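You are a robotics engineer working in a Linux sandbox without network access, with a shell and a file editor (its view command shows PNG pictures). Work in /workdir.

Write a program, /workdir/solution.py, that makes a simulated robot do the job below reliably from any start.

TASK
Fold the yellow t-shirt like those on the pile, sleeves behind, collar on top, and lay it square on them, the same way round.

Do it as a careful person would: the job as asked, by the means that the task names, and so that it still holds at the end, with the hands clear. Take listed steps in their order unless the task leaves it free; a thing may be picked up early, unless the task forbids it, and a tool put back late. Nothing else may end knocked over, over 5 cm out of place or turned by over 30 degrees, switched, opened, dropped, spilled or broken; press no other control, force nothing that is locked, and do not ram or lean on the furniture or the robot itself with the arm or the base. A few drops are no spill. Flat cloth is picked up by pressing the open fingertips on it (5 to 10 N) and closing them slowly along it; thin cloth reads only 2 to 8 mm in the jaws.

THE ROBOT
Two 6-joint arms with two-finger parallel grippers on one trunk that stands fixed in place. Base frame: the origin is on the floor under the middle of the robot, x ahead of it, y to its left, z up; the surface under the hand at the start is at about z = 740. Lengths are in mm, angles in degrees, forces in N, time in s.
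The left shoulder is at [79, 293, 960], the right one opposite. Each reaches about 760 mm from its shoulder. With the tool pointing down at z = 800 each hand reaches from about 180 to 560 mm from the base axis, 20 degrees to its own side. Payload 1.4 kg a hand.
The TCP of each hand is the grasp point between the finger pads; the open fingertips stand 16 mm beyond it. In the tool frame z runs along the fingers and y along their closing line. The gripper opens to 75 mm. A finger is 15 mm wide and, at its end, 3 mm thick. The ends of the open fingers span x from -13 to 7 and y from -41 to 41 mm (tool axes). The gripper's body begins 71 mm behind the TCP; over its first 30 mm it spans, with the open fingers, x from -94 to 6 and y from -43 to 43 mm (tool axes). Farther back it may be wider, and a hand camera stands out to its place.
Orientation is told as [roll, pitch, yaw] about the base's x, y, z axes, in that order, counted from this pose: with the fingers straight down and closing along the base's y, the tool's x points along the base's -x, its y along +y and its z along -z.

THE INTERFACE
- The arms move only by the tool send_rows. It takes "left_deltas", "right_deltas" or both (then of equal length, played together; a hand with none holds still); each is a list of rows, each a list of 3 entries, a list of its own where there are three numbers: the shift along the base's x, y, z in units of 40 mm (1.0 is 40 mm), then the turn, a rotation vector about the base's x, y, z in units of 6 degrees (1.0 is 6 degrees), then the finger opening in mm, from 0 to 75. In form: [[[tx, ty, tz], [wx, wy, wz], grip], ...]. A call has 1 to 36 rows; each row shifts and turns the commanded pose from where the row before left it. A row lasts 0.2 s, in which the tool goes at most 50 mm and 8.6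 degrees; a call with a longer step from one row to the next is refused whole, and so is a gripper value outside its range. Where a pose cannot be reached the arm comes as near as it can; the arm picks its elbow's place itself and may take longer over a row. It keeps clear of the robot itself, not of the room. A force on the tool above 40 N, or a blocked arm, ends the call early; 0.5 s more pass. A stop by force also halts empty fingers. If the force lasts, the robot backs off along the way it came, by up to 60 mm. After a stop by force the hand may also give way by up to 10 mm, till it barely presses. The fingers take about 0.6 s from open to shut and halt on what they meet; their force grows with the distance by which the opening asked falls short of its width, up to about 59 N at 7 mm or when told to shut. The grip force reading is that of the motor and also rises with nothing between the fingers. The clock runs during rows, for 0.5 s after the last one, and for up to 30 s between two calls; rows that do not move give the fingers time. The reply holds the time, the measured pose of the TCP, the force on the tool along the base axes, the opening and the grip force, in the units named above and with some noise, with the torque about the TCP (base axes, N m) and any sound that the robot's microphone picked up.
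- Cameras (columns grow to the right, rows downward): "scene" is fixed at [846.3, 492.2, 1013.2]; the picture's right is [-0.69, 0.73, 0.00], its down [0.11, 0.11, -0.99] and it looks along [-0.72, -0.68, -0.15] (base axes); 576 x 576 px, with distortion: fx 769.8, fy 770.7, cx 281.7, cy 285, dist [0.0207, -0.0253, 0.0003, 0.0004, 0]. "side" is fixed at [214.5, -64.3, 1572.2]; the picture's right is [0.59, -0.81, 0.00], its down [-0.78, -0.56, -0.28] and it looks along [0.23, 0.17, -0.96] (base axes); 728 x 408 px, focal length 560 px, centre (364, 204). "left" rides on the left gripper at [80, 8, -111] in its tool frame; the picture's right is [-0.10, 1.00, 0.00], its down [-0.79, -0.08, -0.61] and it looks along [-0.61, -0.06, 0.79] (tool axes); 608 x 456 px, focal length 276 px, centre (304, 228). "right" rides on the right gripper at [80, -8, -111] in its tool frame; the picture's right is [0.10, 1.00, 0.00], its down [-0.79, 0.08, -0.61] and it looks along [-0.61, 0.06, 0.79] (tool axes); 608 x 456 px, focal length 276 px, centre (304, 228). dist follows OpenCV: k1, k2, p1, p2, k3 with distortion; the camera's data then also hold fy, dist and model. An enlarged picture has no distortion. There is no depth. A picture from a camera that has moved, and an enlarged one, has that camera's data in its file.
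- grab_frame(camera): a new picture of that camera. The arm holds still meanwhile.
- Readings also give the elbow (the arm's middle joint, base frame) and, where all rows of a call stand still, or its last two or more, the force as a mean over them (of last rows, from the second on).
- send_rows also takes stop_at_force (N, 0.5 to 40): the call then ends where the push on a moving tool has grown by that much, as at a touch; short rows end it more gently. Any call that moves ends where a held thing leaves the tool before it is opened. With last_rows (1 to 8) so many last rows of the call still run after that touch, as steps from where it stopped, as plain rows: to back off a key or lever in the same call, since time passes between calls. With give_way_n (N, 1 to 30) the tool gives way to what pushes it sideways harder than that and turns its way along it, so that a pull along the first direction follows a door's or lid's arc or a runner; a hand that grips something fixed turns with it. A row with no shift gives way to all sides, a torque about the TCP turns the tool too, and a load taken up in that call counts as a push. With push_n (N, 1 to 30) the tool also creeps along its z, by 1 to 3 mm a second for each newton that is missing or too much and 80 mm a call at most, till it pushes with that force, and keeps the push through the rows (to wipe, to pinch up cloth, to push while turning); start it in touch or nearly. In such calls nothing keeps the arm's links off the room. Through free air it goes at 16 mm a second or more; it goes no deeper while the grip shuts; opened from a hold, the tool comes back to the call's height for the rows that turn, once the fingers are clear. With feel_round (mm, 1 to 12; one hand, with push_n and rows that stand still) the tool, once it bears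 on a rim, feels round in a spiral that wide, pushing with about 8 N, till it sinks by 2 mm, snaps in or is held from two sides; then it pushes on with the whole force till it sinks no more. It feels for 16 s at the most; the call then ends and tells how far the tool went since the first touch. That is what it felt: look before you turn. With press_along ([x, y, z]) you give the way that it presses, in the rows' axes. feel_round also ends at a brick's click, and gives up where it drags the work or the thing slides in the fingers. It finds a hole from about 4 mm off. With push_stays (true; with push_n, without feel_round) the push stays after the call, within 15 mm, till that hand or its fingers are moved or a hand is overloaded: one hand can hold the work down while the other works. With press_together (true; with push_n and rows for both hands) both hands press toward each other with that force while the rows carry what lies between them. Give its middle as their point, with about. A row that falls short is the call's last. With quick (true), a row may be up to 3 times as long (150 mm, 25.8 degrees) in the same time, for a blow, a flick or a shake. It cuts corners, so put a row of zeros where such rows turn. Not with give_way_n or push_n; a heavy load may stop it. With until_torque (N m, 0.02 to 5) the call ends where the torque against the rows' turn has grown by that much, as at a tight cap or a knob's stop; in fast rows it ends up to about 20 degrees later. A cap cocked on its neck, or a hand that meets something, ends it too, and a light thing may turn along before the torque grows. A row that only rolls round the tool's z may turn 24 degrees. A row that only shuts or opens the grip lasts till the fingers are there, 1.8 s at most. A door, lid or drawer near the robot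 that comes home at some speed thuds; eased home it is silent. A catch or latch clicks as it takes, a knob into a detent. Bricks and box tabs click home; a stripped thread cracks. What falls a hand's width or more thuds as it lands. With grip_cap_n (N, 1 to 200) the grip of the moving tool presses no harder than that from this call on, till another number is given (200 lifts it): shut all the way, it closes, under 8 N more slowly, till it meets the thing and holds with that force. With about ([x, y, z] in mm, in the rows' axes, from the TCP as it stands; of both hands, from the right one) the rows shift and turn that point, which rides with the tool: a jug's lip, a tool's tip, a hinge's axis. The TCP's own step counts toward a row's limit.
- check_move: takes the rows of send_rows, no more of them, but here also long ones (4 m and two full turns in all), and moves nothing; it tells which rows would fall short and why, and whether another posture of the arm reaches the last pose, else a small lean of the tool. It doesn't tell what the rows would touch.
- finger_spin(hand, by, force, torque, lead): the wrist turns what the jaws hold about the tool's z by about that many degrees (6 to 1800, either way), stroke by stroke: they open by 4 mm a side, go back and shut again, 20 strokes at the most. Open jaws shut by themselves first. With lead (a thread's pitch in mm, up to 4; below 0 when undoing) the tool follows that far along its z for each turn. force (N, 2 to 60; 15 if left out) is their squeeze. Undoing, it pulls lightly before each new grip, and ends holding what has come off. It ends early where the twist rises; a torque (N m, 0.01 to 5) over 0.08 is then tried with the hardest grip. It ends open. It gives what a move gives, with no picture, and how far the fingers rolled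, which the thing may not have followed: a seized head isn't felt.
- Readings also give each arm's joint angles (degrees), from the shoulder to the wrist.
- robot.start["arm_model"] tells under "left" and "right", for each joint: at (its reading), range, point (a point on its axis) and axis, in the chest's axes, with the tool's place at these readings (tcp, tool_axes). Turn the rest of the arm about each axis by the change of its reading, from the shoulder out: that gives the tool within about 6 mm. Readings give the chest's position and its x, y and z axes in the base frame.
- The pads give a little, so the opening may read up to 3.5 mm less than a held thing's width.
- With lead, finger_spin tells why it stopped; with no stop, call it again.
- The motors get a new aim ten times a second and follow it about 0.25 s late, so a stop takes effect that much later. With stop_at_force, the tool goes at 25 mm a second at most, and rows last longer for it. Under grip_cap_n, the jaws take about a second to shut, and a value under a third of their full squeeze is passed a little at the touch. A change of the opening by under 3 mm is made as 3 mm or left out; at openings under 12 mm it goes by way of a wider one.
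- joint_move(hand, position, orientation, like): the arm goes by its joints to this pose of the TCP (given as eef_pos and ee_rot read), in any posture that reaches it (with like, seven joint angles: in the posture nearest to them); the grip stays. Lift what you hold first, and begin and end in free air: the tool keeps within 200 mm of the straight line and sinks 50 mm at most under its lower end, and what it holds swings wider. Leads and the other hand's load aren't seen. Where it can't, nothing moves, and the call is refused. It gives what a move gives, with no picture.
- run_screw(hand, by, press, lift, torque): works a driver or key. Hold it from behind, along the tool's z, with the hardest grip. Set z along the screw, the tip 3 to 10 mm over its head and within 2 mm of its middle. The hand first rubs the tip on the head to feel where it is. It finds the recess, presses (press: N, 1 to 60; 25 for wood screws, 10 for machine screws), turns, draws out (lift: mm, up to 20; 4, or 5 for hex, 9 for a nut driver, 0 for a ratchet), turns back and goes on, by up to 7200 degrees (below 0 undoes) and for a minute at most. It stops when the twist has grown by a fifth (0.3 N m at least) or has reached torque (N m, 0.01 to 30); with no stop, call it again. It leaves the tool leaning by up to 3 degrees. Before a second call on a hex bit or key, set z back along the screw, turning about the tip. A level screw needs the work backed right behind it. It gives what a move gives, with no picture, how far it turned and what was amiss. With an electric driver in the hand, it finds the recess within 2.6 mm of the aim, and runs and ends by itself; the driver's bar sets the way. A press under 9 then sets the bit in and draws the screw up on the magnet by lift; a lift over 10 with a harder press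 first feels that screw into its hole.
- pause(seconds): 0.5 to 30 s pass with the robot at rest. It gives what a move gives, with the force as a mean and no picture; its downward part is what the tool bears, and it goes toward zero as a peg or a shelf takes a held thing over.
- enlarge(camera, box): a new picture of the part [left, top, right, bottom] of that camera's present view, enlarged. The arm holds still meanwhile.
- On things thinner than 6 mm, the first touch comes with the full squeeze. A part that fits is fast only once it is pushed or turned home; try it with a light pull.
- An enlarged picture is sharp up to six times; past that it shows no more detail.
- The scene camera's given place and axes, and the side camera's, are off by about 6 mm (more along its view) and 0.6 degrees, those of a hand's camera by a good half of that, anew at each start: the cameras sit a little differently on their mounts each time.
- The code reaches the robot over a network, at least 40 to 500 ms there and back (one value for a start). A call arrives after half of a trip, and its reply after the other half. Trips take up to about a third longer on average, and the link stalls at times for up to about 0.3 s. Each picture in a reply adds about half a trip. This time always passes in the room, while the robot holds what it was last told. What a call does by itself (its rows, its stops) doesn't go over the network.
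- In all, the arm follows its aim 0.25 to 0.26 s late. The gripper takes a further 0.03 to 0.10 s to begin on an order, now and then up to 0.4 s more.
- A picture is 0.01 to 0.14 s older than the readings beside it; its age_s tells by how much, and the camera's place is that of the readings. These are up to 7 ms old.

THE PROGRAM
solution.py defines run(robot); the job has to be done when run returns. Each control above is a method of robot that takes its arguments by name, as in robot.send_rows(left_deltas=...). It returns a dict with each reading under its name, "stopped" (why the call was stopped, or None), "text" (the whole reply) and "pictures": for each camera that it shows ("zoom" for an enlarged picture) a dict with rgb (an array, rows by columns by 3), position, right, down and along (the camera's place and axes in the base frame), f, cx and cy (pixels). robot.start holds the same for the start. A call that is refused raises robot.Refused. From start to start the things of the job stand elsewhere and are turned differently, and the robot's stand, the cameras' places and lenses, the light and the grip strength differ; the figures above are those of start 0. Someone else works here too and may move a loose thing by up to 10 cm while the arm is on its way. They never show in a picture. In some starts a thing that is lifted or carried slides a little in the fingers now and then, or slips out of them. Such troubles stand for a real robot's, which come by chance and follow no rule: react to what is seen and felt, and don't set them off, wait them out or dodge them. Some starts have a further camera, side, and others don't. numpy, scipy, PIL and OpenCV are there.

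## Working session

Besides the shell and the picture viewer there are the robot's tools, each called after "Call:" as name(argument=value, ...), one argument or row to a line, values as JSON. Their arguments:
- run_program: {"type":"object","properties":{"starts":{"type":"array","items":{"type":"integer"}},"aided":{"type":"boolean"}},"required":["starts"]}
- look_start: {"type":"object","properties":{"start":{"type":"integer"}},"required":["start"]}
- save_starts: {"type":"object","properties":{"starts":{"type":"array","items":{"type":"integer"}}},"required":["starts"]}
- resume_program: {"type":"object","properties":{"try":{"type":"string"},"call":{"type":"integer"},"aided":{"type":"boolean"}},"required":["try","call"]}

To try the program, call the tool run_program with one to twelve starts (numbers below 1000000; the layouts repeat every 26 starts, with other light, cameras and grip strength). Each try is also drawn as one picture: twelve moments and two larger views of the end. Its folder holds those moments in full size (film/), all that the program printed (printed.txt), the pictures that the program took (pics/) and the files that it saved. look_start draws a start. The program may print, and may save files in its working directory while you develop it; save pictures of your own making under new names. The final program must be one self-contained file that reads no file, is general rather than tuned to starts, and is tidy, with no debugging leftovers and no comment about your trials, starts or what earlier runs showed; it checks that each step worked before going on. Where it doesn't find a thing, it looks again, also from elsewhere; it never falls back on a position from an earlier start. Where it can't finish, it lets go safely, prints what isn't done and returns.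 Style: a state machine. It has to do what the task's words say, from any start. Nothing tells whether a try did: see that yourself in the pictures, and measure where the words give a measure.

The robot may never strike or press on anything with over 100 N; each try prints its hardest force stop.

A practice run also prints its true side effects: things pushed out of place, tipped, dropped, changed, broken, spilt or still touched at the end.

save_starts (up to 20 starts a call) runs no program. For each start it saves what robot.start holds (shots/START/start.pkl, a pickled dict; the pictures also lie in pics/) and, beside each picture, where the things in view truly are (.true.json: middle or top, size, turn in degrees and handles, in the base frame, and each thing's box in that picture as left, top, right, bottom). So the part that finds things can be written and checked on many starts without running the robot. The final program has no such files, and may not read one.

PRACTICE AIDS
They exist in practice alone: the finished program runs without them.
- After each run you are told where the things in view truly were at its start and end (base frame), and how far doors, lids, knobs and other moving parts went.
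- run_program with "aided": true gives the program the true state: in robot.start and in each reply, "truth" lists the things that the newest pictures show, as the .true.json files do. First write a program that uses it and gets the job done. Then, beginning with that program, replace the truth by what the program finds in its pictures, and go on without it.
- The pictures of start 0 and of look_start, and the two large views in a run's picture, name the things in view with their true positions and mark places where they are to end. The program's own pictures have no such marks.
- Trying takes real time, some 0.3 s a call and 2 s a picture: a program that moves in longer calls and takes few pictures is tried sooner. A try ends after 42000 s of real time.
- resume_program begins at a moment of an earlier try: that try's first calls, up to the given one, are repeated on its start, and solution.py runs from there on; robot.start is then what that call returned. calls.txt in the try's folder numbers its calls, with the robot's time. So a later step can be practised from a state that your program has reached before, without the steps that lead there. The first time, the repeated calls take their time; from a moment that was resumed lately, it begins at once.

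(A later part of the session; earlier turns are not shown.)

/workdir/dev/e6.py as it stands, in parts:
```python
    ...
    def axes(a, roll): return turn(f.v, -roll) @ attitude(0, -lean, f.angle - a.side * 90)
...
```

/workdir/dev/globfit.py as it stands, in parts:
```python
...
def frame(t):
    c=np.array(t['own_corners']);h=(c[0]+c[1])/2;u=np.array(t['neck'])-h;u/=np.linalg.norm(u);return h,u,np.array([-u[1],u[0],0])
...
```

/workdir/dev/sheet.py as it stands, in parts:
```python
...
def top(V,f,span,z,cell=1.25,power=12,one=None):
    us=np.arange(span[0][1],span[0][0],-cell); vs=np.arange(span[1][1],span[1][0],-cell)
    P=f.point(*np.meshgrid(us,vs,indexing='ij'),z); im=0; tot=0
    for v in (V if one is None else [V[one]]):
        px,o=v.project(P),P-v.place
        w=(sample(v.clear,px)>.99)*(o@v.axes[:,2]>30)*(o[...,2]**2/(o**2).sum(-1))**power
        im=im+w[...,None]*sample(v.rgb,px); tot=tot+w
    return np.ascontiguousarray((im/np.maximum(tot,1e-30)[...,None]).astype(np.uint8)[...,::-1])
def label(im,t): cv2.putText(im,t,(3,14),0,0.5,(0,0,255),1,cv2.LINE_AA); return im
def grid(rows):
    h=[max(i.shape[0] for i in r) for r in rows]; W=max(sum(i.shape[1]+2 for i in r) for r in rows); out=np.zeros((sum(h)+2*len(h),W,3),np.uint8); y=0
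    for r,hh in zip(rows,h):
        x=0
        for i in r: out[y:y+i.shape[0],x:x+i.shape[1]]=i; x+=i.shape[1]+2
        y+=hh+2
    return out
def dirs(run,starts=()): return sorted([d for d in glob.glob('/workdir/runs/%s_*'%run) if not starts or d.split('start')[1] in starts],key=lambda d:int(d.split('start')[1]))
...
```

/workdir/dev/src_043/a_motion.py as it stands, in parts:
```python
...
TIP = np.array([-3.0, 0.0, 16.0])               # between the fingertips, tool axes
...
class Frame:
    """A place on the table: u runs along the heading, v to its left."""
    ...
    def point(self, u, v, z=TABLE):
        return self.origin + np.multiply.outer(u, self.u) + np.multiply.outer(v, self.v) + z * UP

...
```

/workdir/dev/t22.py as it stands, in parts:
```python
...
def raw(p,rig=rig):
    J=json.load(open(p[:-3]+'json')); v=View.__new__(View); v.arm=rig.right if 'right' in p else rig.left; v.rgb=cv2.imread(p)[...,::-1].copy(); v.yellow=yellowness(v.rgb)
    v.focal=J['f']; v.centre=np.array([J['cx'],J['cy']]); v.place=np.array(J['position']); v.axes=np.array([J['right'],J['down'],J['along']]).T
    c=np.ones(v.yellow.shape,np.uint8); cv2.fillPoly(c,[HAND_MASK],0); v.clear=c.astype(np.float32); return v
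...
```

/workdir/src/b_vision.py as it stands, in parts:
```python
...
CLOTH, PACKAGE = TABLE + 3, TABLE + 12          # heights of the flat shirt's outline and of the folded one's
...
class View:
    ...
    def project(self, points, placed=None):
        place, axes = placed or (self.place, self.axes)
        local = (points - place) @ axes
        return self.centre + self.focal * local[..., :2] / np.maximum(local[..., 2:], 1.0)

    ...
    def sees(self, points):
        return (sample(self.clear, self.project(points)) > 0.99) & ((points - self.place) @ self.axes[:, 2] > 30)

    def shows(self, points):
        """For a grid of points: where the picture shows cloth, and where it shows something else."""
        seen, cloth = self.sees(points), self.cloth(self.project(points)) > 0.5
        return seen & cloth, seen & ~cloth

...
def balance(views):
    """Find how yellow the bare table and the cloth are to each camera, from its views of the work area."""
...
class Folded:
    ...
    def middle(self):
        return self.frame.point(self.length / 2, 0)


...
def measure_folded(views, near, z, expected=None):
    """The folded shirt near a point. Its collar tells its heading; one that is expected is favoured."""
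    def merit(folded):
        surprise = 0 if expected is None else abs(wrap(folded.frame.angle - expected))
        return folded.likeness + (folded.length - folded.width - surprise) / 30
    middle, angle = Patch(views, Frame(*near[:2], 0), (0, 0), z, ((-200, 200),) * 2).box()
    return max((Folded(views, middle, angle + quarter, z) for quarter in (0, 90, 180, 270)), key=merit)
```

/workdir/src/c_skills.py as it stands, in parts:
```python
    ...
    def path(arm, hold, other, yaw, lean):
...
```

```bash
cd /workdir && cat dev/sheet.py dev/t22.py dev/sum.sh dev/fin.py && python3 - <<'E'
import cv2,numpy as np
d='runs/045_start2888/pics/'
N=['162_left','174_left','179_left','188_right','191_right','194_right']
ims=[cv2.imread(d+n+'.png') for n in N]
cv2.imwrite('dev/v.jpg',np.vstack([np.hstack(ims[:3]),np.hstack(ims[3:])]))
E
```

```text
"""contact sheet: sheet.py RUN kind[,kind] [starts...] ; one column per start, one row per picked look"""
import sys,re,ast; sys.path.insert(0,'/workdir/dev')
from lib import *
exec(open('/workdir/dev/relief.py').read())
def truths(d):
    out={}
    for l in open(d+'/out.txt'):
        if l.startswith('TRUTH') and not l.startswith('TRUTH trace'): out[l.split()[1]]=ast.literal_eval(l[l.index('{'):])
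    return out
def top(V,f,span,z,cell=1.25,power=12,one=None):
    us=np.arange(span[0][1],span[0][0],-cell); vs=np.arange(span[1][1],span[1][0],-cell)
    P=f.point(*np.meshgrid(us,vs,indexing='ij'),z); im=0; tot=0
    for v in (V if one is None else [V[one]]):
        px,o=v.project(P),P-v.place
        w=(sample(v.clear,px)>.99)*(o@v.axes[:,2]>30)*(o[...,2]**2/(o**2).sum(-1))**power
        im=im+w[...,None]*sample(v.rgb,px); tot=tot+w
    return np.ascontiguousarray((im/np.maximum(tot,1e-30)[...,None]).astype(np.uint8)[...,::-1])
def label(im,t): cv2.putText(im,t,(3,14),0,0.5,(0,0,255),1,cv2.LINE_AA); return im
def grid(rows):
    h=[max(i.shape[0] for i in r) for r in rows]; W=max(sum(i.shape[1]+2 for i in r) for r in rows); out=np.zeros((sum(h)+2*len(h),W,3),np.uint8); y=0
    for r,hh in zip(rows,h):
        x=0
        for i in r: out[y:y+i.shape[0],x:x+i.shape[1]]=i; x+=i.shape[1]+2
        y+=hh+2
    return out
def dirs(run,starts=()): return sorted([d for d in glob.glob('/workdir/runs/%s_*'%run) if not starts or d.split('start')[1] in starts],key=lambda d:int(d.split('start')[1]))
def looks(d,kind): return sorted(glob.glob(d+'/v_??_%s.pkl'%kind))
if __name__=='__main__':
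    rows=[]
    for spec in sys.argv[2].split(','):
        kind,i=spec.split(':'); row=[]
        for d in dirs(sys.argv[1],sys.argv[3:]):
            L=looks(d,kind)
            try: p=L[int(i)]
            except IndexError: continue
            rig,V=load_views(p); n=d.split('start')[1]
            if kind in('check_side','check_strip','check_flat'):
                x0=250 if kind!='check_strip' else 205
                t=truths(d).get(os.path.basename(p)[2:-4]); y=t['neck'][1] if t else 10
                im=top(V,Frame(x0,y/2+5,0),((0,500),(-135,135)),748,1.9)
            else:
                t=truths(d)[os.path.basename(p)[2:-4]]; c=np.array(t['centre'] if kind!='inspect' else t['pile'][0]); z=765 if kind!='inspect' else 825
                a=0 if kind!='inspect' else t['pile'][1]+90
                im=top(V,Frame(*c[:2],a),((-150,150),(-140,140)),z,1.6)
            row.append(label(im,n+' '+os.path.basename(p)[2:4]))
        rows.append(row)
    cv2.imwrite('/workdir/dev/v.jpg',grid(rows),[cv2.IMWRITE_JPEG_QUALITY,88])
import sys,json; sys.path.insert(0,'/workdir/dev')
from sheet import *
d='/workdir/runs/045_start2888/pics/'
st=pickle.load(open('/workdir/shots/2/start.pkl','rb')); rig=Rig(FakeRobot(st))
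def raw(p,rig=rig):
    J=json.load(open(p[:-3]+'json')); v=View.__new__(View); v.arm=rig.right if 'right' in p else rig.left; v.rgb=cv2.imread(p)[...,::-1].copy(); v.yellow=yellowness(v.rgb)
    v.focal=J['f']; v.centre=np.array([J['cx'],J['cy']]); v.place=np.array(J['position']); v.axes=np.array([J['right'],J['down'],J['along']]).T
    c=np.ones(v.yellow.shape,np.uint8); cv2.fillPoly(c,[HAND_MASK],0); v.clear=c.astype(np.float32); return v
if __name__=='__main__':
    for ns,near,a in (((188,191,194,197),(340,0),180),((211,214,217,221),(400,-30),0),((236,239,242,246),(480,0),0),((261,264,267,270),(480,0),0)):
        V=[raw(d+'%d_right.png'%n) for n in ns]; k=measure_folded(V,np.r_[near,760],PACKAGE,a); print(k.middle(),k.frame.angle,k.length,k.width,k.likeness)
    for n in (287,298):
        v=raw(d+'%d_right.png'%n); M=np.array([[.1,1,0],[-.79,.08,-.61],[-.61,.06,.79]]).T; tool=v.axes@np.linalg.inv(M); print(n,v.place-tool@np.array([80,-8,-111])+tool@TIP)
    cv2.imwrite('/workdir/dev/v.jpg',grid([[cv2.imread(d+'%d_right.png'%n) for n in (287,298)]+[cv2.imread('/workdir/runs/045_start2888/film/'+sorted(os.listdir('/workdir/runs/045_start2888/film'))[10])[250:,:330]]]))
#!/bin/bash
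cd /workdir; for d in $(ls -d runs/$1_* | sort -t t -k3 -n); do f=$d/out.txt
echo "${d#*start} P$(grep PINCH $f | tr -d "a-zA-Z'(),[]\n" | tr -s ' ') S$(grep STRIP $f | tail -1 | grep -o '] [-0-9.]* L.*like [-0-9.]*') K$(grep PACKAGE $f | tail -1 | grep -o ' L.*') g$(grep SCOOP $f | cut -d' ' -f2 | tr '\n' ' ')$(grep NOTE $f | grep -o '\[.*' | sed 's/\.[0-9]//g') $(grep OVERH $f | tail -1 | sed 's/\.[0-9]//g; s/OVERHANG/O/')"
[ -n "$2" ] && { grep 'REP package' $f | tail -1 | cut -c12-; grep 'REP final' $f | tail -1 | cut -c10-; } | tr -d ',' | sed 's/\[\[/[/g; s/\]\]/]/g'; done
"""fin.py RUN kind:i [starts] : left half from the view over the left edge, right half likewise"""
import sys; sys.path.insert(0,'/workdir/dev')
from sheet import *
kind,i=sys.argv[2].split(':'); ims=[]
for d in dirs(sys.argv[1],sys.argv[3:]):
    L=looks(d,kind)
    if not L: continue
    p=L[int(i)]; rig,V=load_views(p)
    l=[l for l in open(d+'/out.txt') if l.startswith('PILE' if kind=='inspect' else 'PACKAGE')][-1 if kind=='inspect' else int(i)]; x=[float(w) for w in re.findall(r'-?\d+\.?\d*',l)]
    z=x[-1]+27 if kind=='inspect' else 766; f=Frame(*x[:3]); us=np.arange(145,-145,-1.); vs=np.arange(135,-135,-1.)
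    P=f.point(*np.meshgrid(us,vs,indexing='ij'),z); im=tot=0
    for v in V:
        px=v.project(P); w=(sample(v.clear,px)>.99)*np.exp(-np.abs(f.local(v.place)[1]-vs)[None]/4-abs(f.local(v.place)[0])/8)
        im=im+w[...,None]*sample(v.rgb,px); tot=tot+w
    im=np.ascontiguousarray((im/np.maximum(tot,1e-200)[...,None]).astype(np.uint8)[...,::-1])
    for (a,b) in ((45,38),(225,38),(45,252),(225,252)): cv2.drawMarker(im,(a,b),(0,0,255),0,8)
    ims.append(label(im,d.split('start')[1]))
cv2.imwrite('/workdir/dev/v.jpg',grid([ims[k:k+6] for k in range(0,len(ims),6)]),[cv2.IMWRITE_JPEG_QUALITY,88])
```

View /workdir/dev/v.jpg

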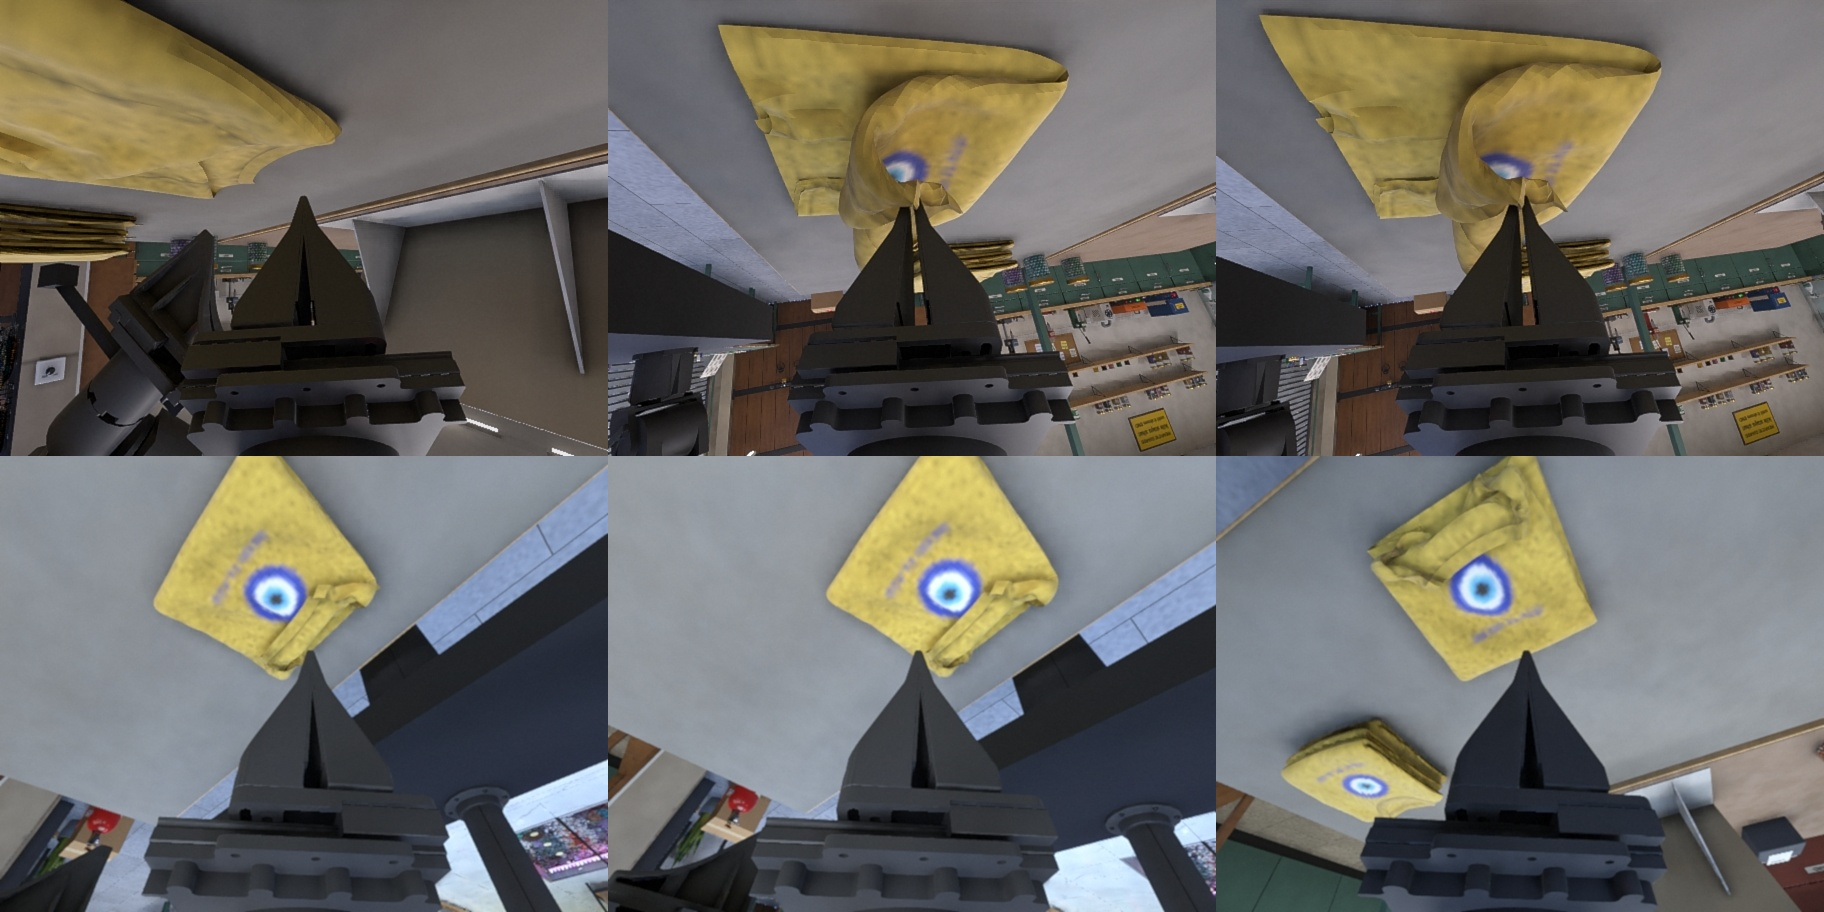

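```bash
cd /workdir && cat dev/lib.py | head -40; for d in runs/044_*; do echo "${d#*start} $(grep -E '^(COLLAR|LOWER)' $d/out.txt | cut -c1-18 | tr '\n' ' ') $(grep STRIP $d/out.txt | tail -1 | grep -o 'L [0-9]*') $(grep PACKAGE $d/out.txt | head -1 | grep -o ' L.*')"; done
cat > dev/t23.py <<'E'
import sys; sys.path.insert(0,'/workdir/dev')
from t22 import *
def tip(v):
    s=v.arm.side; M=np.array([[-.1*s,1,0],[-.79,-.08*s,-.61],[-.61,-.06*s,.79]]).T; tool=v.axes@np.linalg.inv(M); return v.place-tool@np.array([80,8*s,-111])+tool@TIP
for d in dirs(sys.argv[1]):
    P=sorted(glob.glob(d+'/pics/*_left.png')); out=[]
    V0=[raw(p) for p in sorted(glob.glob(d+'/pics/0[012]*_[lr]*.png'))[2:12]]; balance(V0)
    for p in P[-3:]:
        n=int(os.path.basename(p)[:3]); q=d+'/pics/%03d_right.png'%(n+1)
        if not os.path.exists(q): continue
        V=[raw(p),raw(q)]; T=[tip(v) for v in V]
        if T[0][0]>450 or T[0][2]>880: continue
        f=Frame(242,(T[0][1]+T[1][1])/2,0); us=np.arange(-50.,320); r=[]
        for v,t in zip(V,T):
            cloth,_=v.shows(f.point(*np.meshgrid(us,v.arm.side*np.arange(10,71,4)),PACKAGE))
            cloth=cv2.morphologyEx(cloth.astype(np.uint8),cv2.MORPH_OPEN,np.ones((1,9),np.uint8))
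            r.append((np.median(us[cloth.argmax(1)]),np.median(us[::-1][cloth[:,::-1].argmax(1)]),t[0]-242,t[2]))
        h,fo,u,z=np.mean(r,0); out.append('hem %3.0f fold %3.0f low %3.0f tip %3.0f z %3.0f slack %3.0f'%(h,fo,fo-h,u,z,400-(fo-h)-(fo-u)))
    print(d[-4:],' | '.join(out))
E
python3 dev/t23.py 045; python3 dev/t23.py 044
```

```text
import glob,pickle,sys,os
src=''.join(open(f).read() for f in sorted(glob.glob('/workdir/src/[a-y]_*.py')))
exec(compile(src,'src','exec'))
class FakeRobot:
    def __init__(s,st): s.start=st
def truth_frame(t):
    c=np.array(t['own_corners']);h=(c[0]+c[1])/2
    return Frame(h[0],h[1],bearing(np.array(t['neck'])-h))
np.set_printoptions(linewidth=200,formatter={'float':lambda v:'%6.1f'%v})
def load_views(path, start=None):
    n=int(path.split('_start')[1].split('/')[0]); st=pickle.load(open('/workdir/shots/%d/start.pkl'%(n%26),'rb'))
    rig=Rig(FakeRobot(st)); V=[]
    for name,q,err,rgb,f,c,mp,ma,clear in pickle.load(open(path,'rb')):
        v=View.__new__(View); v.arm=getattr(rig,name); v.arm.errors=err; v.q=q; v.rgb=rgb; v.focal=f; v.centre=c; v.mount_place=mp; v.mount_axes=ma
        v.clear=clear.astype(np.float32); v.yellow=yellowness(rgb); v.locate(); V.append(v)
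    return rig,V
_load_views=load_views
def load_views(path, start=None):
    rig,V=_load_views(path)
    if 'balance' in globals():
        r0,V0=_load_views(sorted(glob.glob(os.path.dirname(path)+'/v_01_*.pkl'))[0]); balance(V0)
        rig.left.tones,rig.right.tones=r0.left.tones,r0.right.tones
    return rig,V
2860 COLLAR 27 8 215 COLLAR 31 8 215 LOWER 220.75 COLLAR 27 8 219 COLLAR 31 8 219 LOWER 216.5  L 438  L 215 W 184 neck 15 like 1.0
2861 COLLAR 27 8 211 LOWER 220.25  L 434  L 211 W 188 neck -12 like -0.7
2864 COLLAR 27 8 211 LOWER 216.25  L 436  L 212 W 190 neck 14 like -1.0
2866 COLLAR 27 8 210 LOWER 225.5  L 442  L 214 W 184 neck -16 like -2.5
2868 COLLAR 27 8 208 LOWER 229.5  L 440  L 214 W 186 neck 14 like -2.8
2870 COLLAR 27 8 214 LOWER 216.75 COLLAR 27 8 206 LOWER 225.75  L 445  L 212 W 192 neck 12 like -1.2
2872 COLLAR 27 8 210 LOWER 220.5 COLLAR 27 8 205 LOWER 224.5  L 441  L 213 W 184 neck 1 like -2.1
2874 COLLAR 27 8 208 LOWER 233.0  L 444  L 216 W 198 neck 12 like -2.4
2876 COLLAR 27 8 212 LOWER 215.25 COLLAR 27 8 202 LOWER 222.0  L 443  L 208 W 192 neck 11 like -2.3
2878 COLLAR 27 8 208 LOWER 229.5  L 444  L 215 W 184 neck -10 like -2.4
2880 COLLAR 27 8 213 LOWER 225.5 COLLAR 27 8 221 LOWER 219.75  L 437  L 208 W 186 neck 13 like -0.3
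2882 COLLAR 27 8 206 LOWER 212.25 COLLAR 27 8 191 LOWER 223.75  L 438  L 211 W 190 neck -25 like -2.7
2887 hem  18 fold 232 low 214 tip 108 z 825 slack  62
2888 hem  22 fold 234 low 212 tip 110 z 829 slack  65 | hem  21 fold 238 low 216 tip 129 z 826 slack  75
2889 hem  16 fold 246 low 230 tip 107 z 825 slack  32 | hem  16 fold 241 low 225 tip  92 z 828 slack  26
2892 hem  12 fold 230 low 218 tip 106 z 826 slack  58 | hem  12 fold 226 low 214 tip  97 z 828 slack  57
2895 hem  22 fold 224 low 202 tip 111 z 828 slack  84 | hem  24 fold 243 low 220 tip 137 z 822 slack  75
2898 hem  21 fold 239 low 218 tip 103 z 826 slack  46
2900 hem  32 fold 267 low 235 tip 123 z 837 slack  21
2902 hem  10 fold 222 low 212 tip 102 z 827 slack  68 | hem  10 fold 216 low 207 tip  93 z 830 slack  70
2905 hem  20 fold 230 low 211 tip 111 z 831 slack  70 | hem  20 fold 240 low 220 tip 124 z 827 slack  64
2907 hem  14 fold 216 low 201 tip  97 z 825 slack  81
2910 hem   7 fold 204 low 197 tip 101 z 827 slack  99 | hem   7 fold 216 low 208 tip 122 z 822 slack  98
2911 hem  33 fold 263 low 230 tip 119 z 831 slack  25
2860 hem  28 fold 267 low 239 tip 118 z 828 slack  12 | hem  28 fold 264 low 236 tip 112 z 829 slack  11
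2861 hem  18 fold 233 low 215 tip 109 z 824 slack  61
2864 hem  30 fold 258 low 228 tip 121 z 826 slack  34
2866 hem   3 fold 224 low 222 tip 120 z 824 slack  74
2868 hem  22 fold 250 low 228 tip 128 z 826 slack  49
2870 hem  12 fold 217 low 204 tip 111 z 823 slack  90 | hem  12 fold 228 low 215 tip 124 z 820 slack  81
2872 hem  15 fold 238 low 223 tip 115 z 823 slack  54 | hem  14 fold 242 low 228 tip 120 z 821 slack  49
2874 hem  34 fold 284 low 250 tip 142 z 834 slack   7
2876 hem   9 fold 208 low 199 tip 109 z 820 slack 101 | hem  10 fold 216 low 206 tip 125 z 815 slack 103
2878 hem  21 fold 249 low 228 tip 133 z 826 slack  55
2880 hem   8 fold 230 low 222 tip 111 z 823 slack  58 | hem   8 fold 224 low 215 tip  96 z 826 slack  57
2882 hem   7 fold 210 low 203 tip 116 z 821 slack 102 | hem   8 fold 223 low 215 tip 139 z 815 slack 101
```

```bash
cd /workdir && cat > dev/t24.py <<'E'
import sys; sys.path.insert(0,'/workdir/dev')
from t22 import *
ims=[]
for run in sys.argv[1:]:
  for d in dirs(run):
    V0=[raw(p) for p in sorted(glob.glob(d+'/pics/0[012]*_[lr]*.png'))[2:12]]; balance(V0)
    n=int(os.path.basename(sorted(glob.glob(d+'/pics/*_left.png'))[-1])[:3])
    P=[p for p in sorted(glob.glob(d+'/pics/*_right.png')) if int(os.path.basename(p)[:3])>n+1][:4]
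    V=[raw(p) for p in P]; out=[]
    for v in V[1:3]:
        try:
            k=measure_folded([v],np.array([340,0,760.]),PACKAGE,180)
            steps=np.arange(0,260.); pts=k.frame.point(*np.meshgrid(steps,np.arange(-70,71.),indexing='ij'),765)
            b=(v.cloth(v.project(pts))<-0.4)&v.sees(pts); b=cv2.morphologyEx(b.astype(np.uint8),cv2.MORPH_OPEN,np.ones((5,5),np.uint8))
            nn,lab,st,c=cv2.connectedComponentsWithStats(b); j=1+st[1:,4].argmax()
            out.append((k.length,k.width,st[j,1]+st[j,3]/2))
        except Exception as e: pass
    print(d[-4:],np.array(out).ravel())
    v=V[2]; f=Frame(*k.middle()[:2],k.frame.angle)
    ims.append(label(top([v],f,((-130,140),(-125,125)),765,1.0),d[-4:]))
cv2.imwrite('/workdir/dev/v.jpg',grid([ims[k:k+6] for k in range(0,len(ims),6)]),[cv2.IMWRITE_JPEG_QUALITY,88])
E
python3 dev/t24.py 044 045
```

```text
2860 [ 228.2  186.0  105.0  210.2  196.0   91.5]
2861 [ 215.8  182.0   98.5  180.5  198.0   61.0]
2864 [ 218.9  182.0   96.0  194.1  196.0   76.0]
2866 [ 221.5  177.0   90.5  193.3  194.0   63.0]
2868 [ 221.5  183.0   92.0  193.9  196.0   58.5]
2870 [ 220.4  178.0   95.5  178.7  202.0   56.0]
2872 [ 219.8  184.0   93.5  188.3  196.0   57.5]
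2874 [ 226.5  185.0  100.5  214.8  188.0  109.5]
2876 [ 214.1  174.0  229.5  182.4  202.0   63.5]
2878 [ 216.8  174.0   91.0  189.3  196.0   62.5]
2880 [ 216.1  181.0   99.0  197.1  204.0   82.0]
2882 [ 216.4  184.0   94.5  178.9  208.0   49.5]
2887 [ 219.8  180.0  100.0  196.5  192.0   79.0]
2888 [ 204.7  189.0  108.0  186.8  202.0   90.0]
2889 [ 220.1  188.0  106.5  204.9  206.0   88.0]
2892 [ 222.0  185.0  107.5  194.4  212.0   76.0]
2895 [ 218.3  182.0   93.0  181.5  204.0   60.0]
2898 [ 218.2  181.0   99.5  183.9  186.0   66.5]
2900 [ 235.1  193.0  117.0  215.4  220.0   99.0]
2902 [ 220.4  186.0  105.5  205.5  210.0   90.0]
2905 [ 205.3  176.0  107.5  195.3  194.0   96.0]
2907 [ 222.7  181.0  107.5  202.8  212.0  225.5]
2910 [ 209.0  180.0   98.5  208.6  182.0  101.5]
2911 [ 211.2  191.0  234.0  202.5  194.0  116.5]
```

View /workdir/dev/v.jpg

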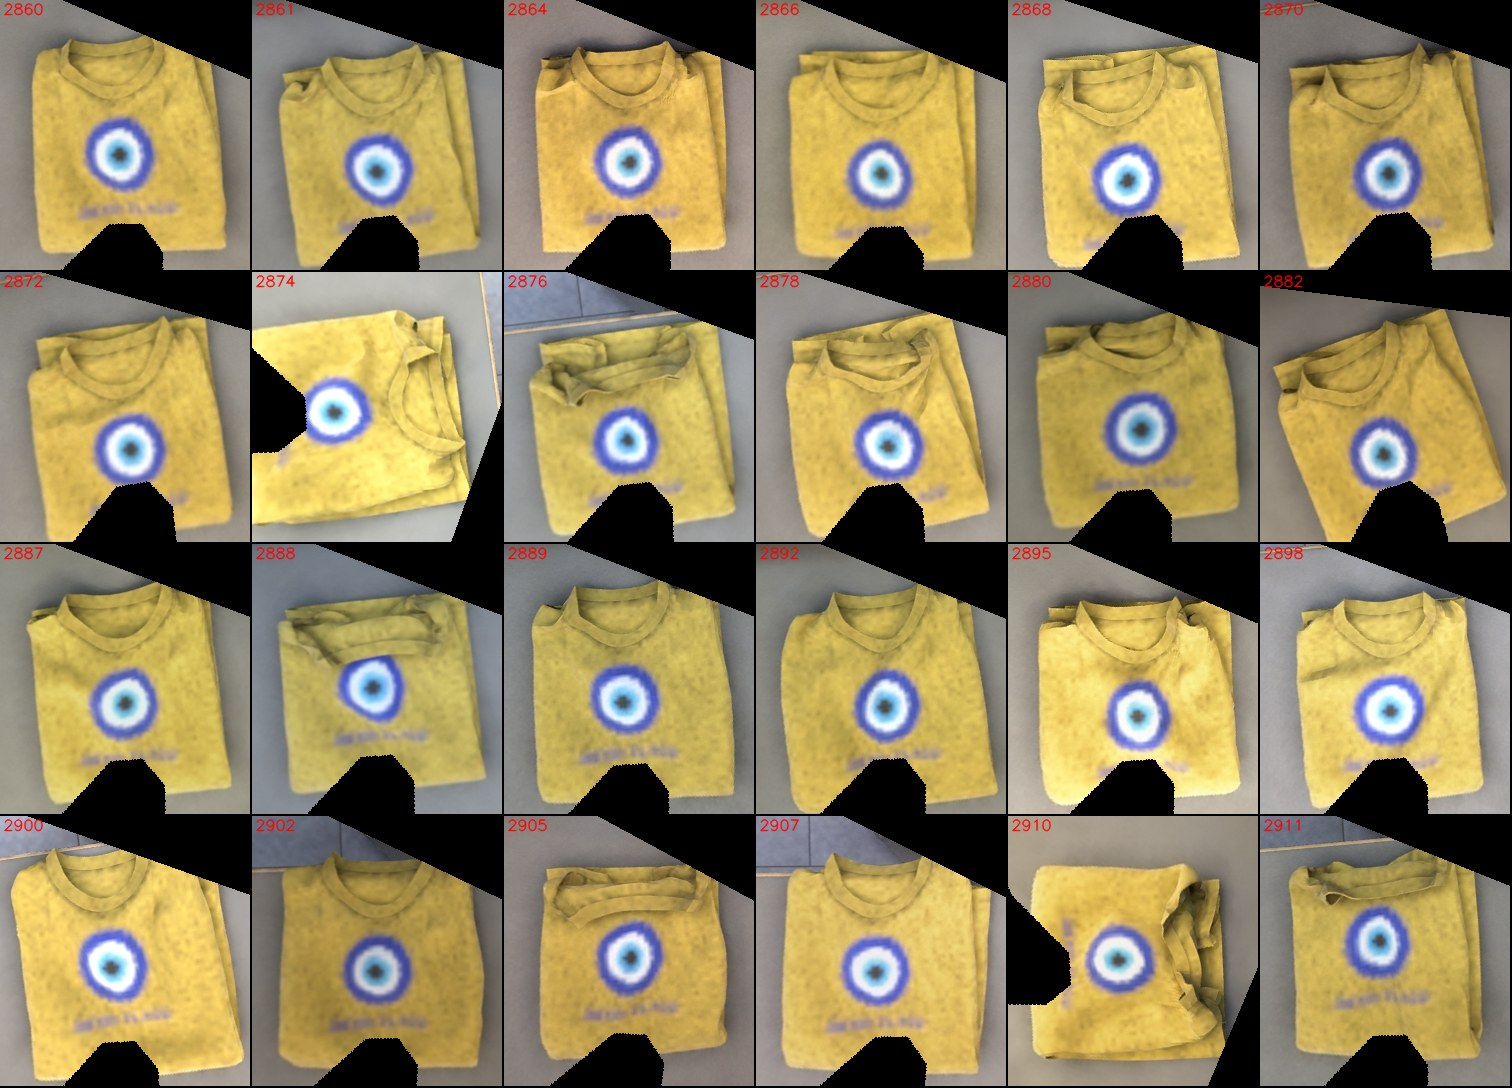

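```bash
cd /workdir && diff <(sed '/development harness/,$d' runs/044_start2860/solution.py) solution.py; grep -A22 'STATE fold_collar' runs/044_start2876/out.txt | cut -c1-220 | tail -n 12;  grep -B12 -m1 'STATE check_package' runs/044_start2876/out.txt | cut -c1-220
```

```text
669c669
<         """The far end taken as a collar: u of its tips, v of its middle, and its likeness.
---
>         """The far end taken as a collar: u of its tips, and its likeness.
682,683c682,683
<                 fits.append((miss, tips, centre, misfit(v - centre, end)[0] - miss))
<         return min(fits)[1:] if fits else (far, middle, -np.inf)
---
>                 fits.append((miss, tips, misfit(v - centre, end)[0] - miss))
>         return min(fits)[1:] if fits else (far, -np.inf)
704c704
<         self.length, self.neck, self.likeness = self.patch.collar()
---
>         self.length, self.likeness = self.patch.collar()
731c731,733
<         if 800 < disc.sum() < 4000 and seen[grown(4) > disc].mean() > 0.97 and (cloth[grown(9) > grown(5)] > 0.5).mean() > 0.7:
---
>         if not 800 < disc.sum() < 4000:
>             continue
>         if seen[grown(4) > disc].mean() > 0.97 and (cloth[grown(9) > grown(5)] > 0.5).mean() > 0.7:
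757a760,762
>     def merit(folded):
>         surprise = 0 if expected is None else abs(wrap(folded.frame.angle - expected))
>         return folded.likeness + (folded.length - folded.width - surprise) / 30
759,761c764
<     turns = [Folded(views, middle, angle + quarter, z) for quarter in (0, 90, 180, 270)]
<     doubts = [0 if expected is None else abs(wrap(folded.frame.angle - expected)) / 30 for folded in turns]
<     return turns[np.argmax([folded.likeness + (folded.length - folded.width) / 30 for folded in turns] - np.array(doubts))]
---
>     return max((Folded(views, middle, angle + quarter, z) for quarter in (0, 90, 180, 270)), key=merit)
837a841
> BEND = 10                                       # the length of cloth that the round of the collar's fold takes up
839c843
< JAWS, BEFORE, UNDER = 50, 22, 15                # scooping up an edge: the opening, and the finger's way outside and under it
---
> JAWS, BEFORE, UNDER = 50, 22, 15                # scooping an edge: the opening, the finger's way outside and under it
889,890c893,894
<     frames = [Frame(*(start.origin + t * (end.origin - start.origin))[:2], start.angle + t * wrap(end.angle - start.angle))
<               for t in np.r_[0, ease(count)]]
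---
>     shift, spin = end.origin - start.origin, wrap(end.angle - start.angle)
>     frames = [Frame(*(start.origin + t * shift)[:2], start.angle + t * spin) for t in np.r_[0, ease(count)]]
904c908,909
<                 paths = {rig.left: path(rig.left, left, right, *posture), rig.right: path(rig.right, right, left, *posture)}
---
>                 paths = {rig.left: path(rig.left, left, right, *posture),
>                          rig.right: path(rig.right, right, left, *posture)}
946,947c951,952
<         rig.follow({arm: [arm.goal.but(t * pose.grip / 2 * closing_line(pose, heading(inward)), grip=(1 - t) * pose.grip)
<                           for t in np.arange(1, 9) / 8] for arm, (pose, inward) in grips.items()})
---
>         rig.follow({arm: [arm.goal.but(shut / 2 * closing_line(pose, heading(inward)), grip=pose.grip - shut)
>                           for shut in pose.grip * np.arange(1, 9) / 8] for arm, (pose, inward) in grips.items()})
1046c1051
<     foot = strip.length - 2 * length + 40 - roll - lean        # where the falling leg would meet the table
---
>     foot = strip.length - 2 * length + 35 - roll - lean        # where the falling leg would meet the table
1094c1099
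<         short = length + 6 - strip.length + lower_length([shoot(rig, arm) for arm in rig.arms], frame)
---
>         short = length - (strip.length - BEND - lower_length([shoot(rig, arm) for arm in rig.arms], frame))
1141c1146
<     """Whether a hand has lifted the whole edge of a folded shirt: it is thick in the jaws, or the table under it is bare."""
---
>     """Whether a hand has lifted a folded shirt's whole edge: it is thick in the jaws, or the table is bare below."""
1183c1188,1189
<     pose = Pose(frame.point(along, edge + side * BEFORE, TABLE + 2) + JAWS / 2 * closing_line(pose, UP), pose.axes, JAWS)
---
>     beside = frame.point(along, edge + side * BEFORE, TABLE + 2)
>     pose = Pose(beside + JAWS / 2 * closing_line(pose, UP), pose.axes, JAWS)
1308a1315
>         """See where the open shirt has got to."""
1325,1326c1332,1334
<         side = self.sides[0]
<         fold_side(self.rig, self.frame, side, HEM_CORNER, SLEEVE_END, self.fold_lines(side), 2 - len(self.sides), self.pattern)
---
>         """Fold the next side in, with its sleeve, onto the shirt's back."""
>         side, layer = self.sides[0], 2 - len(self.sides)
>         fold_side(self.rig, self.frame, side, HEM_CORNER, SLEEVE_END, self.fold_lines(side), layer, self.pattern)
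1369a1378
>         """Measure the strip; if its collar is already folded over, go on to that."""
1379c1388,1390
<         fold_collar(self.rig, self.strip, self.pile.length - 4, 9 * self.arm.side)
---
>         """Fold the strip to the length of the pile, and as nearly in half as that allows."""
>         length = np.clip((self.strip.length - BEND) / 2, self.pile.length - 8, self.pile.length + 8)
>         fold_collar(self.rig, self.strip, length, 8 * self.arm.side)
1420,1421c1431,1433
<         moved = np.linalg.norm(self.pile.middle() - before.middle()) > 12 or abs(self.pile.frame.angle - before.frame.angle) > 5
<         return self.check_package if moved else self.lay_on
---
>         shift = np.linalg.norm(self.pile.middle() - before.middle())
>         spin = wrap(self.pile.frame.angle - before.frame.angle)
>         return self.check_package if shift > 12 or abs(spin) > 5 else self.lay_on
1423a1436
>         """Lay the folded shirt on the pile."""
1438c1451,1452
<             shove(self.rig, self.arm, patch, pile.frame.point(u, middle + hold), pile.frame.point(u, away * STAGE + hold), 0)
---
>             start, end = pile.frame.point(u, middle + hold), pile.frame.point(u, away * STAGE + hold)
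>             shove(self.rig, self.arm, patch, start, end, 0)
1467,1468d1480
< 
< 
PINCH [('left', 2.0), ('right', 3.1)]
COLLAR 27 8 212
  #145 send_ t=184.2 l [340.4 65.6 830.9] [5.3 -28.5 -75.4] g2.0 F[2.1 -2.3 -0.8] r [345.6 -72.1 830.5] [-6.8 -28.7 80.4] g3.1 F[2.3 2.4 -1.2]  
LOWER 215.25
COLLAR 27 8 202
  #149 send_ t=189.3 l [357.2 65.9 827.1] [5.0 -28.5 -75.1] g2.0 F[2.1 -2.4 -0.9] r [361.7 -72.3 825.7] [-6.9 -28.9 80.5] g3.1 F[3.2 1.1 -2.0]  
LOWER 222.0
  #152 send_ t=191.9 l [305.8 63.4 776.3] [7.2 -25.7 -82.1] g2.0 F[-0.2 -0.2 2.6] r [312.8 -70.4 778.8] [-9.1 -26.3 87.5] g3.1 F[0.9 0.5 2.1]  
  #153 send_ t=194.9 l [270.9 65.0 833.8] [9.0 -27.1 -82.3] g24.1 F[-0.2 0.4 -1.3] r [277.5 -74.4 834.1] [-11.0 -26.6 87.8] g23.8 F[-0.7 0.7 -1.0]  
STATE check_package call 153 t 195
  #155 send_ t=198.9 l [318.9 249.6 965.5] [1.8 3.1 0.9] g0.0 F[-4.1 -0.3 -1.9] r [330.2 -53.5 965.1] [2.5 0.9 130.0] g0.0 F[-2.7 -4.4 -1.7]  
  #157 send_ t=200.3 r [330.5 -54.1 965.3] [2.8 0.9 130.7] g0.0 F[-3.1 -3.4 -1.4]  
  #141 send_ t=176.0 l [655.5 77.3 751.5] [-4.9 -42.9 -39.6] g33.0 F[-5.3 1.9 6.6] r [655.0 -69.2 752.3] [2.1 -43.4 46.0] g33.0 F[-2.9 -1.4 8.6]  
  #142 send_ t=177.1 l [655.5 78.1 751.3] [-4.9 -42.8 -39.5] g33.0 F[-3.9 1.2 8.3]  
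  #143 send_ t=179.5 l [648.4 66.8 750.4] [-4.3 -43.8 -39.5] g2.0 F[6.7 -1.8 4.0] r [650.1 -57.0 751.0] [1.1 -44.7 46.3] g3.1 F[6.6 2.4 4.7]  
PINCH [('left', 2.0), ('right', 3.1)]
COLLAR 27 8 212
  #145 send_ t=184.2 l [340.4 65.6 830.9] [5.3 -28.5 -75.4] g2.0 F[2.1 -2.3 -0.8] r [345.6 -72.1 830.5] [-6.8 -28.7 80.4] g3.1 F[2.3 2.4 -1.2]  
LOWER 215.25
COLLAR 27 8 202
  #149 send_ t=189.3 l [357.2 65.9 827.1] [5.0 -28.5 -75.1] g2.0 F[2.1 -2.4 -0.9] r [361.7 -72.3 825.7] [-6.9 -28.9 80.5] g3.1 F[3.2 1.1 -2.0]  
LOWER 222.0
  #152 send_ t=191.9 l [305.8 63.4 776.3] [7.2 -25.7 -82.1] g2.0 F[-0.2 -0.2 2.6] r [312.8 -70.4 778.8] [-9.1 -26.3 87.5] g3.1 F[0.9 0.5 2.1]  
  #153 send_ t=194.9 l [270.9 65.0 833.8] [9.0 -27.1 -82.3] g24.1 F[-0.2 0.4 -1.3] r [277.5 -74.4 834.1] [-11.0 -26.6 87.8] g23.8 F[-0.7 0.7 -1.0]  
STATE check_package call 153 t 195
```

```bash
cd /workdir && python3 - <<'E'
import cv2,numpy as np,glob,json
ims=[]
for d in sorted(glob.glob('runs/045_*')+glob.glob('runs/044_*')+glob.glob('runs/043_*')):
    P=sorted(glob.glob(d+'/pics/*_right.png'))
    for p in P[-7:-4]:
        J=json.load(open(p[:-3]+'json'))
        if J['position'][2]<900: print(p,J['position']); 
d='runs/045_start2888/pics/'
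a=cv2.imread(d+'287_right.png'); b=cv2.imread(d+'298_right.png'); c=cv2.imread(d+'267_right.png')
z=lambda i,x,y:cv2.resize(i[y:y+228,x:x+304],None,fx=2,fy=2,interpolation=cv2.INTER_CUBIC)
cv2.imwrite('dev/v.jpg',np.vstack([np.hstack([c,a]),np.hstack([b,z(b,150,60)])]))
E
```

```text
runs/043_start2836/pics/252_right.png [352.5, -191.8, 887.1]
runs/043_start2837/pics/260_right.png [287.2, -370.1, 895.5]
runs/043_start2841/pics/231_right.png [306.8, -290.6, 899.9]
runs/043_start2843/pics/259_right.png [342.3, -199.6, 892.5]
runs/043_start2847/pics/257_right.png [281.7, -237.9, 896.8]
runs/043_start2849/pics/264_right.png [294.9, -327.0, 898.4]
runs/043_start2851/pics/258_right.png [348.4, -185.5, 888.0]
runs/043_start2853/pics/230_right.png [298.8, -412.4, 852.7]
runs/043_start2855/pics/265_right.png [301.6, -386.9, 891.5]
runs/043_start2857/pics/253_right.png [416.8, -263.9, 887.6]
runs/044_start2860/pics/268_right.png [356.4, -184.4, 895.5]
runs/044_start2861/pics/236_right.png [208.9, -204.5, 883.2]
runs/044_start2866/pics/239_right.png [268.0, -161.8, 895.1]
runs/044_start2868/pics/258_right.png [299.3, -245.0, 888.3]
runs/044_start2870/pics/266_right.png [331.8, -262.9, 890.4]
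runs/044_start2872/pics/265_right.png [285.8, -342.1, 889.6]
runs/044_start2874/pics/259_right.png [358.3, -207.9, 886.0]
runs/044_start2876/pics/258_right.png [363.3, -211.5, 889.7]
runs/044_start2878/pics/256_right.png [326.9, -139.4, 894.1]
runs/044_start2882/pics/266_right.png [383.7, -288.8, 887.9]
runs/045_start2887/pics/235_right.png [233.3, -218.6, 882.4]
runs/045_start2887/pics/248_right.png [247.2, -166.2, 870.5]
runs/045_start2888/pics/287_right.png [358.2, -196.8, 888.0]
runs/045_start2888/pics/298_right.png [365.2, -144.6, 864.1]
runs/045_start2889/pics/265_right.png [287.3, -377.8, 892.2]
runs/045_start2892/pics/237_right.png [221.4, -162.4, 894.4]
runs/045_start2895/pics/261_right.png [344.0, -208.6, 888.2]
runs/045_start2898/pics/228_right.png [316.4, -345.8, 887.5]
runs/045_start2900/pics/261_right.png [356.7, -212.4, 893.9]
runs/045_start2902/pics/262_right.png [357.1, -215.8, 892.1]
runs/045_start2902/pics/276_right.png [387.6, -174.2, 875.5]
runs/045_start2905/pics/239_right.png [297.6, -415.3, 854.4]
runs/045_start2907/pics/249_right.png [324.2, -391.8, 893.7]
runs/045_start2910/pics/265_right.png [329.6, -176.4, 893.3]
runs/045_start2911/pics/256_right.png [375.2, -212.6, 891.1]
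```

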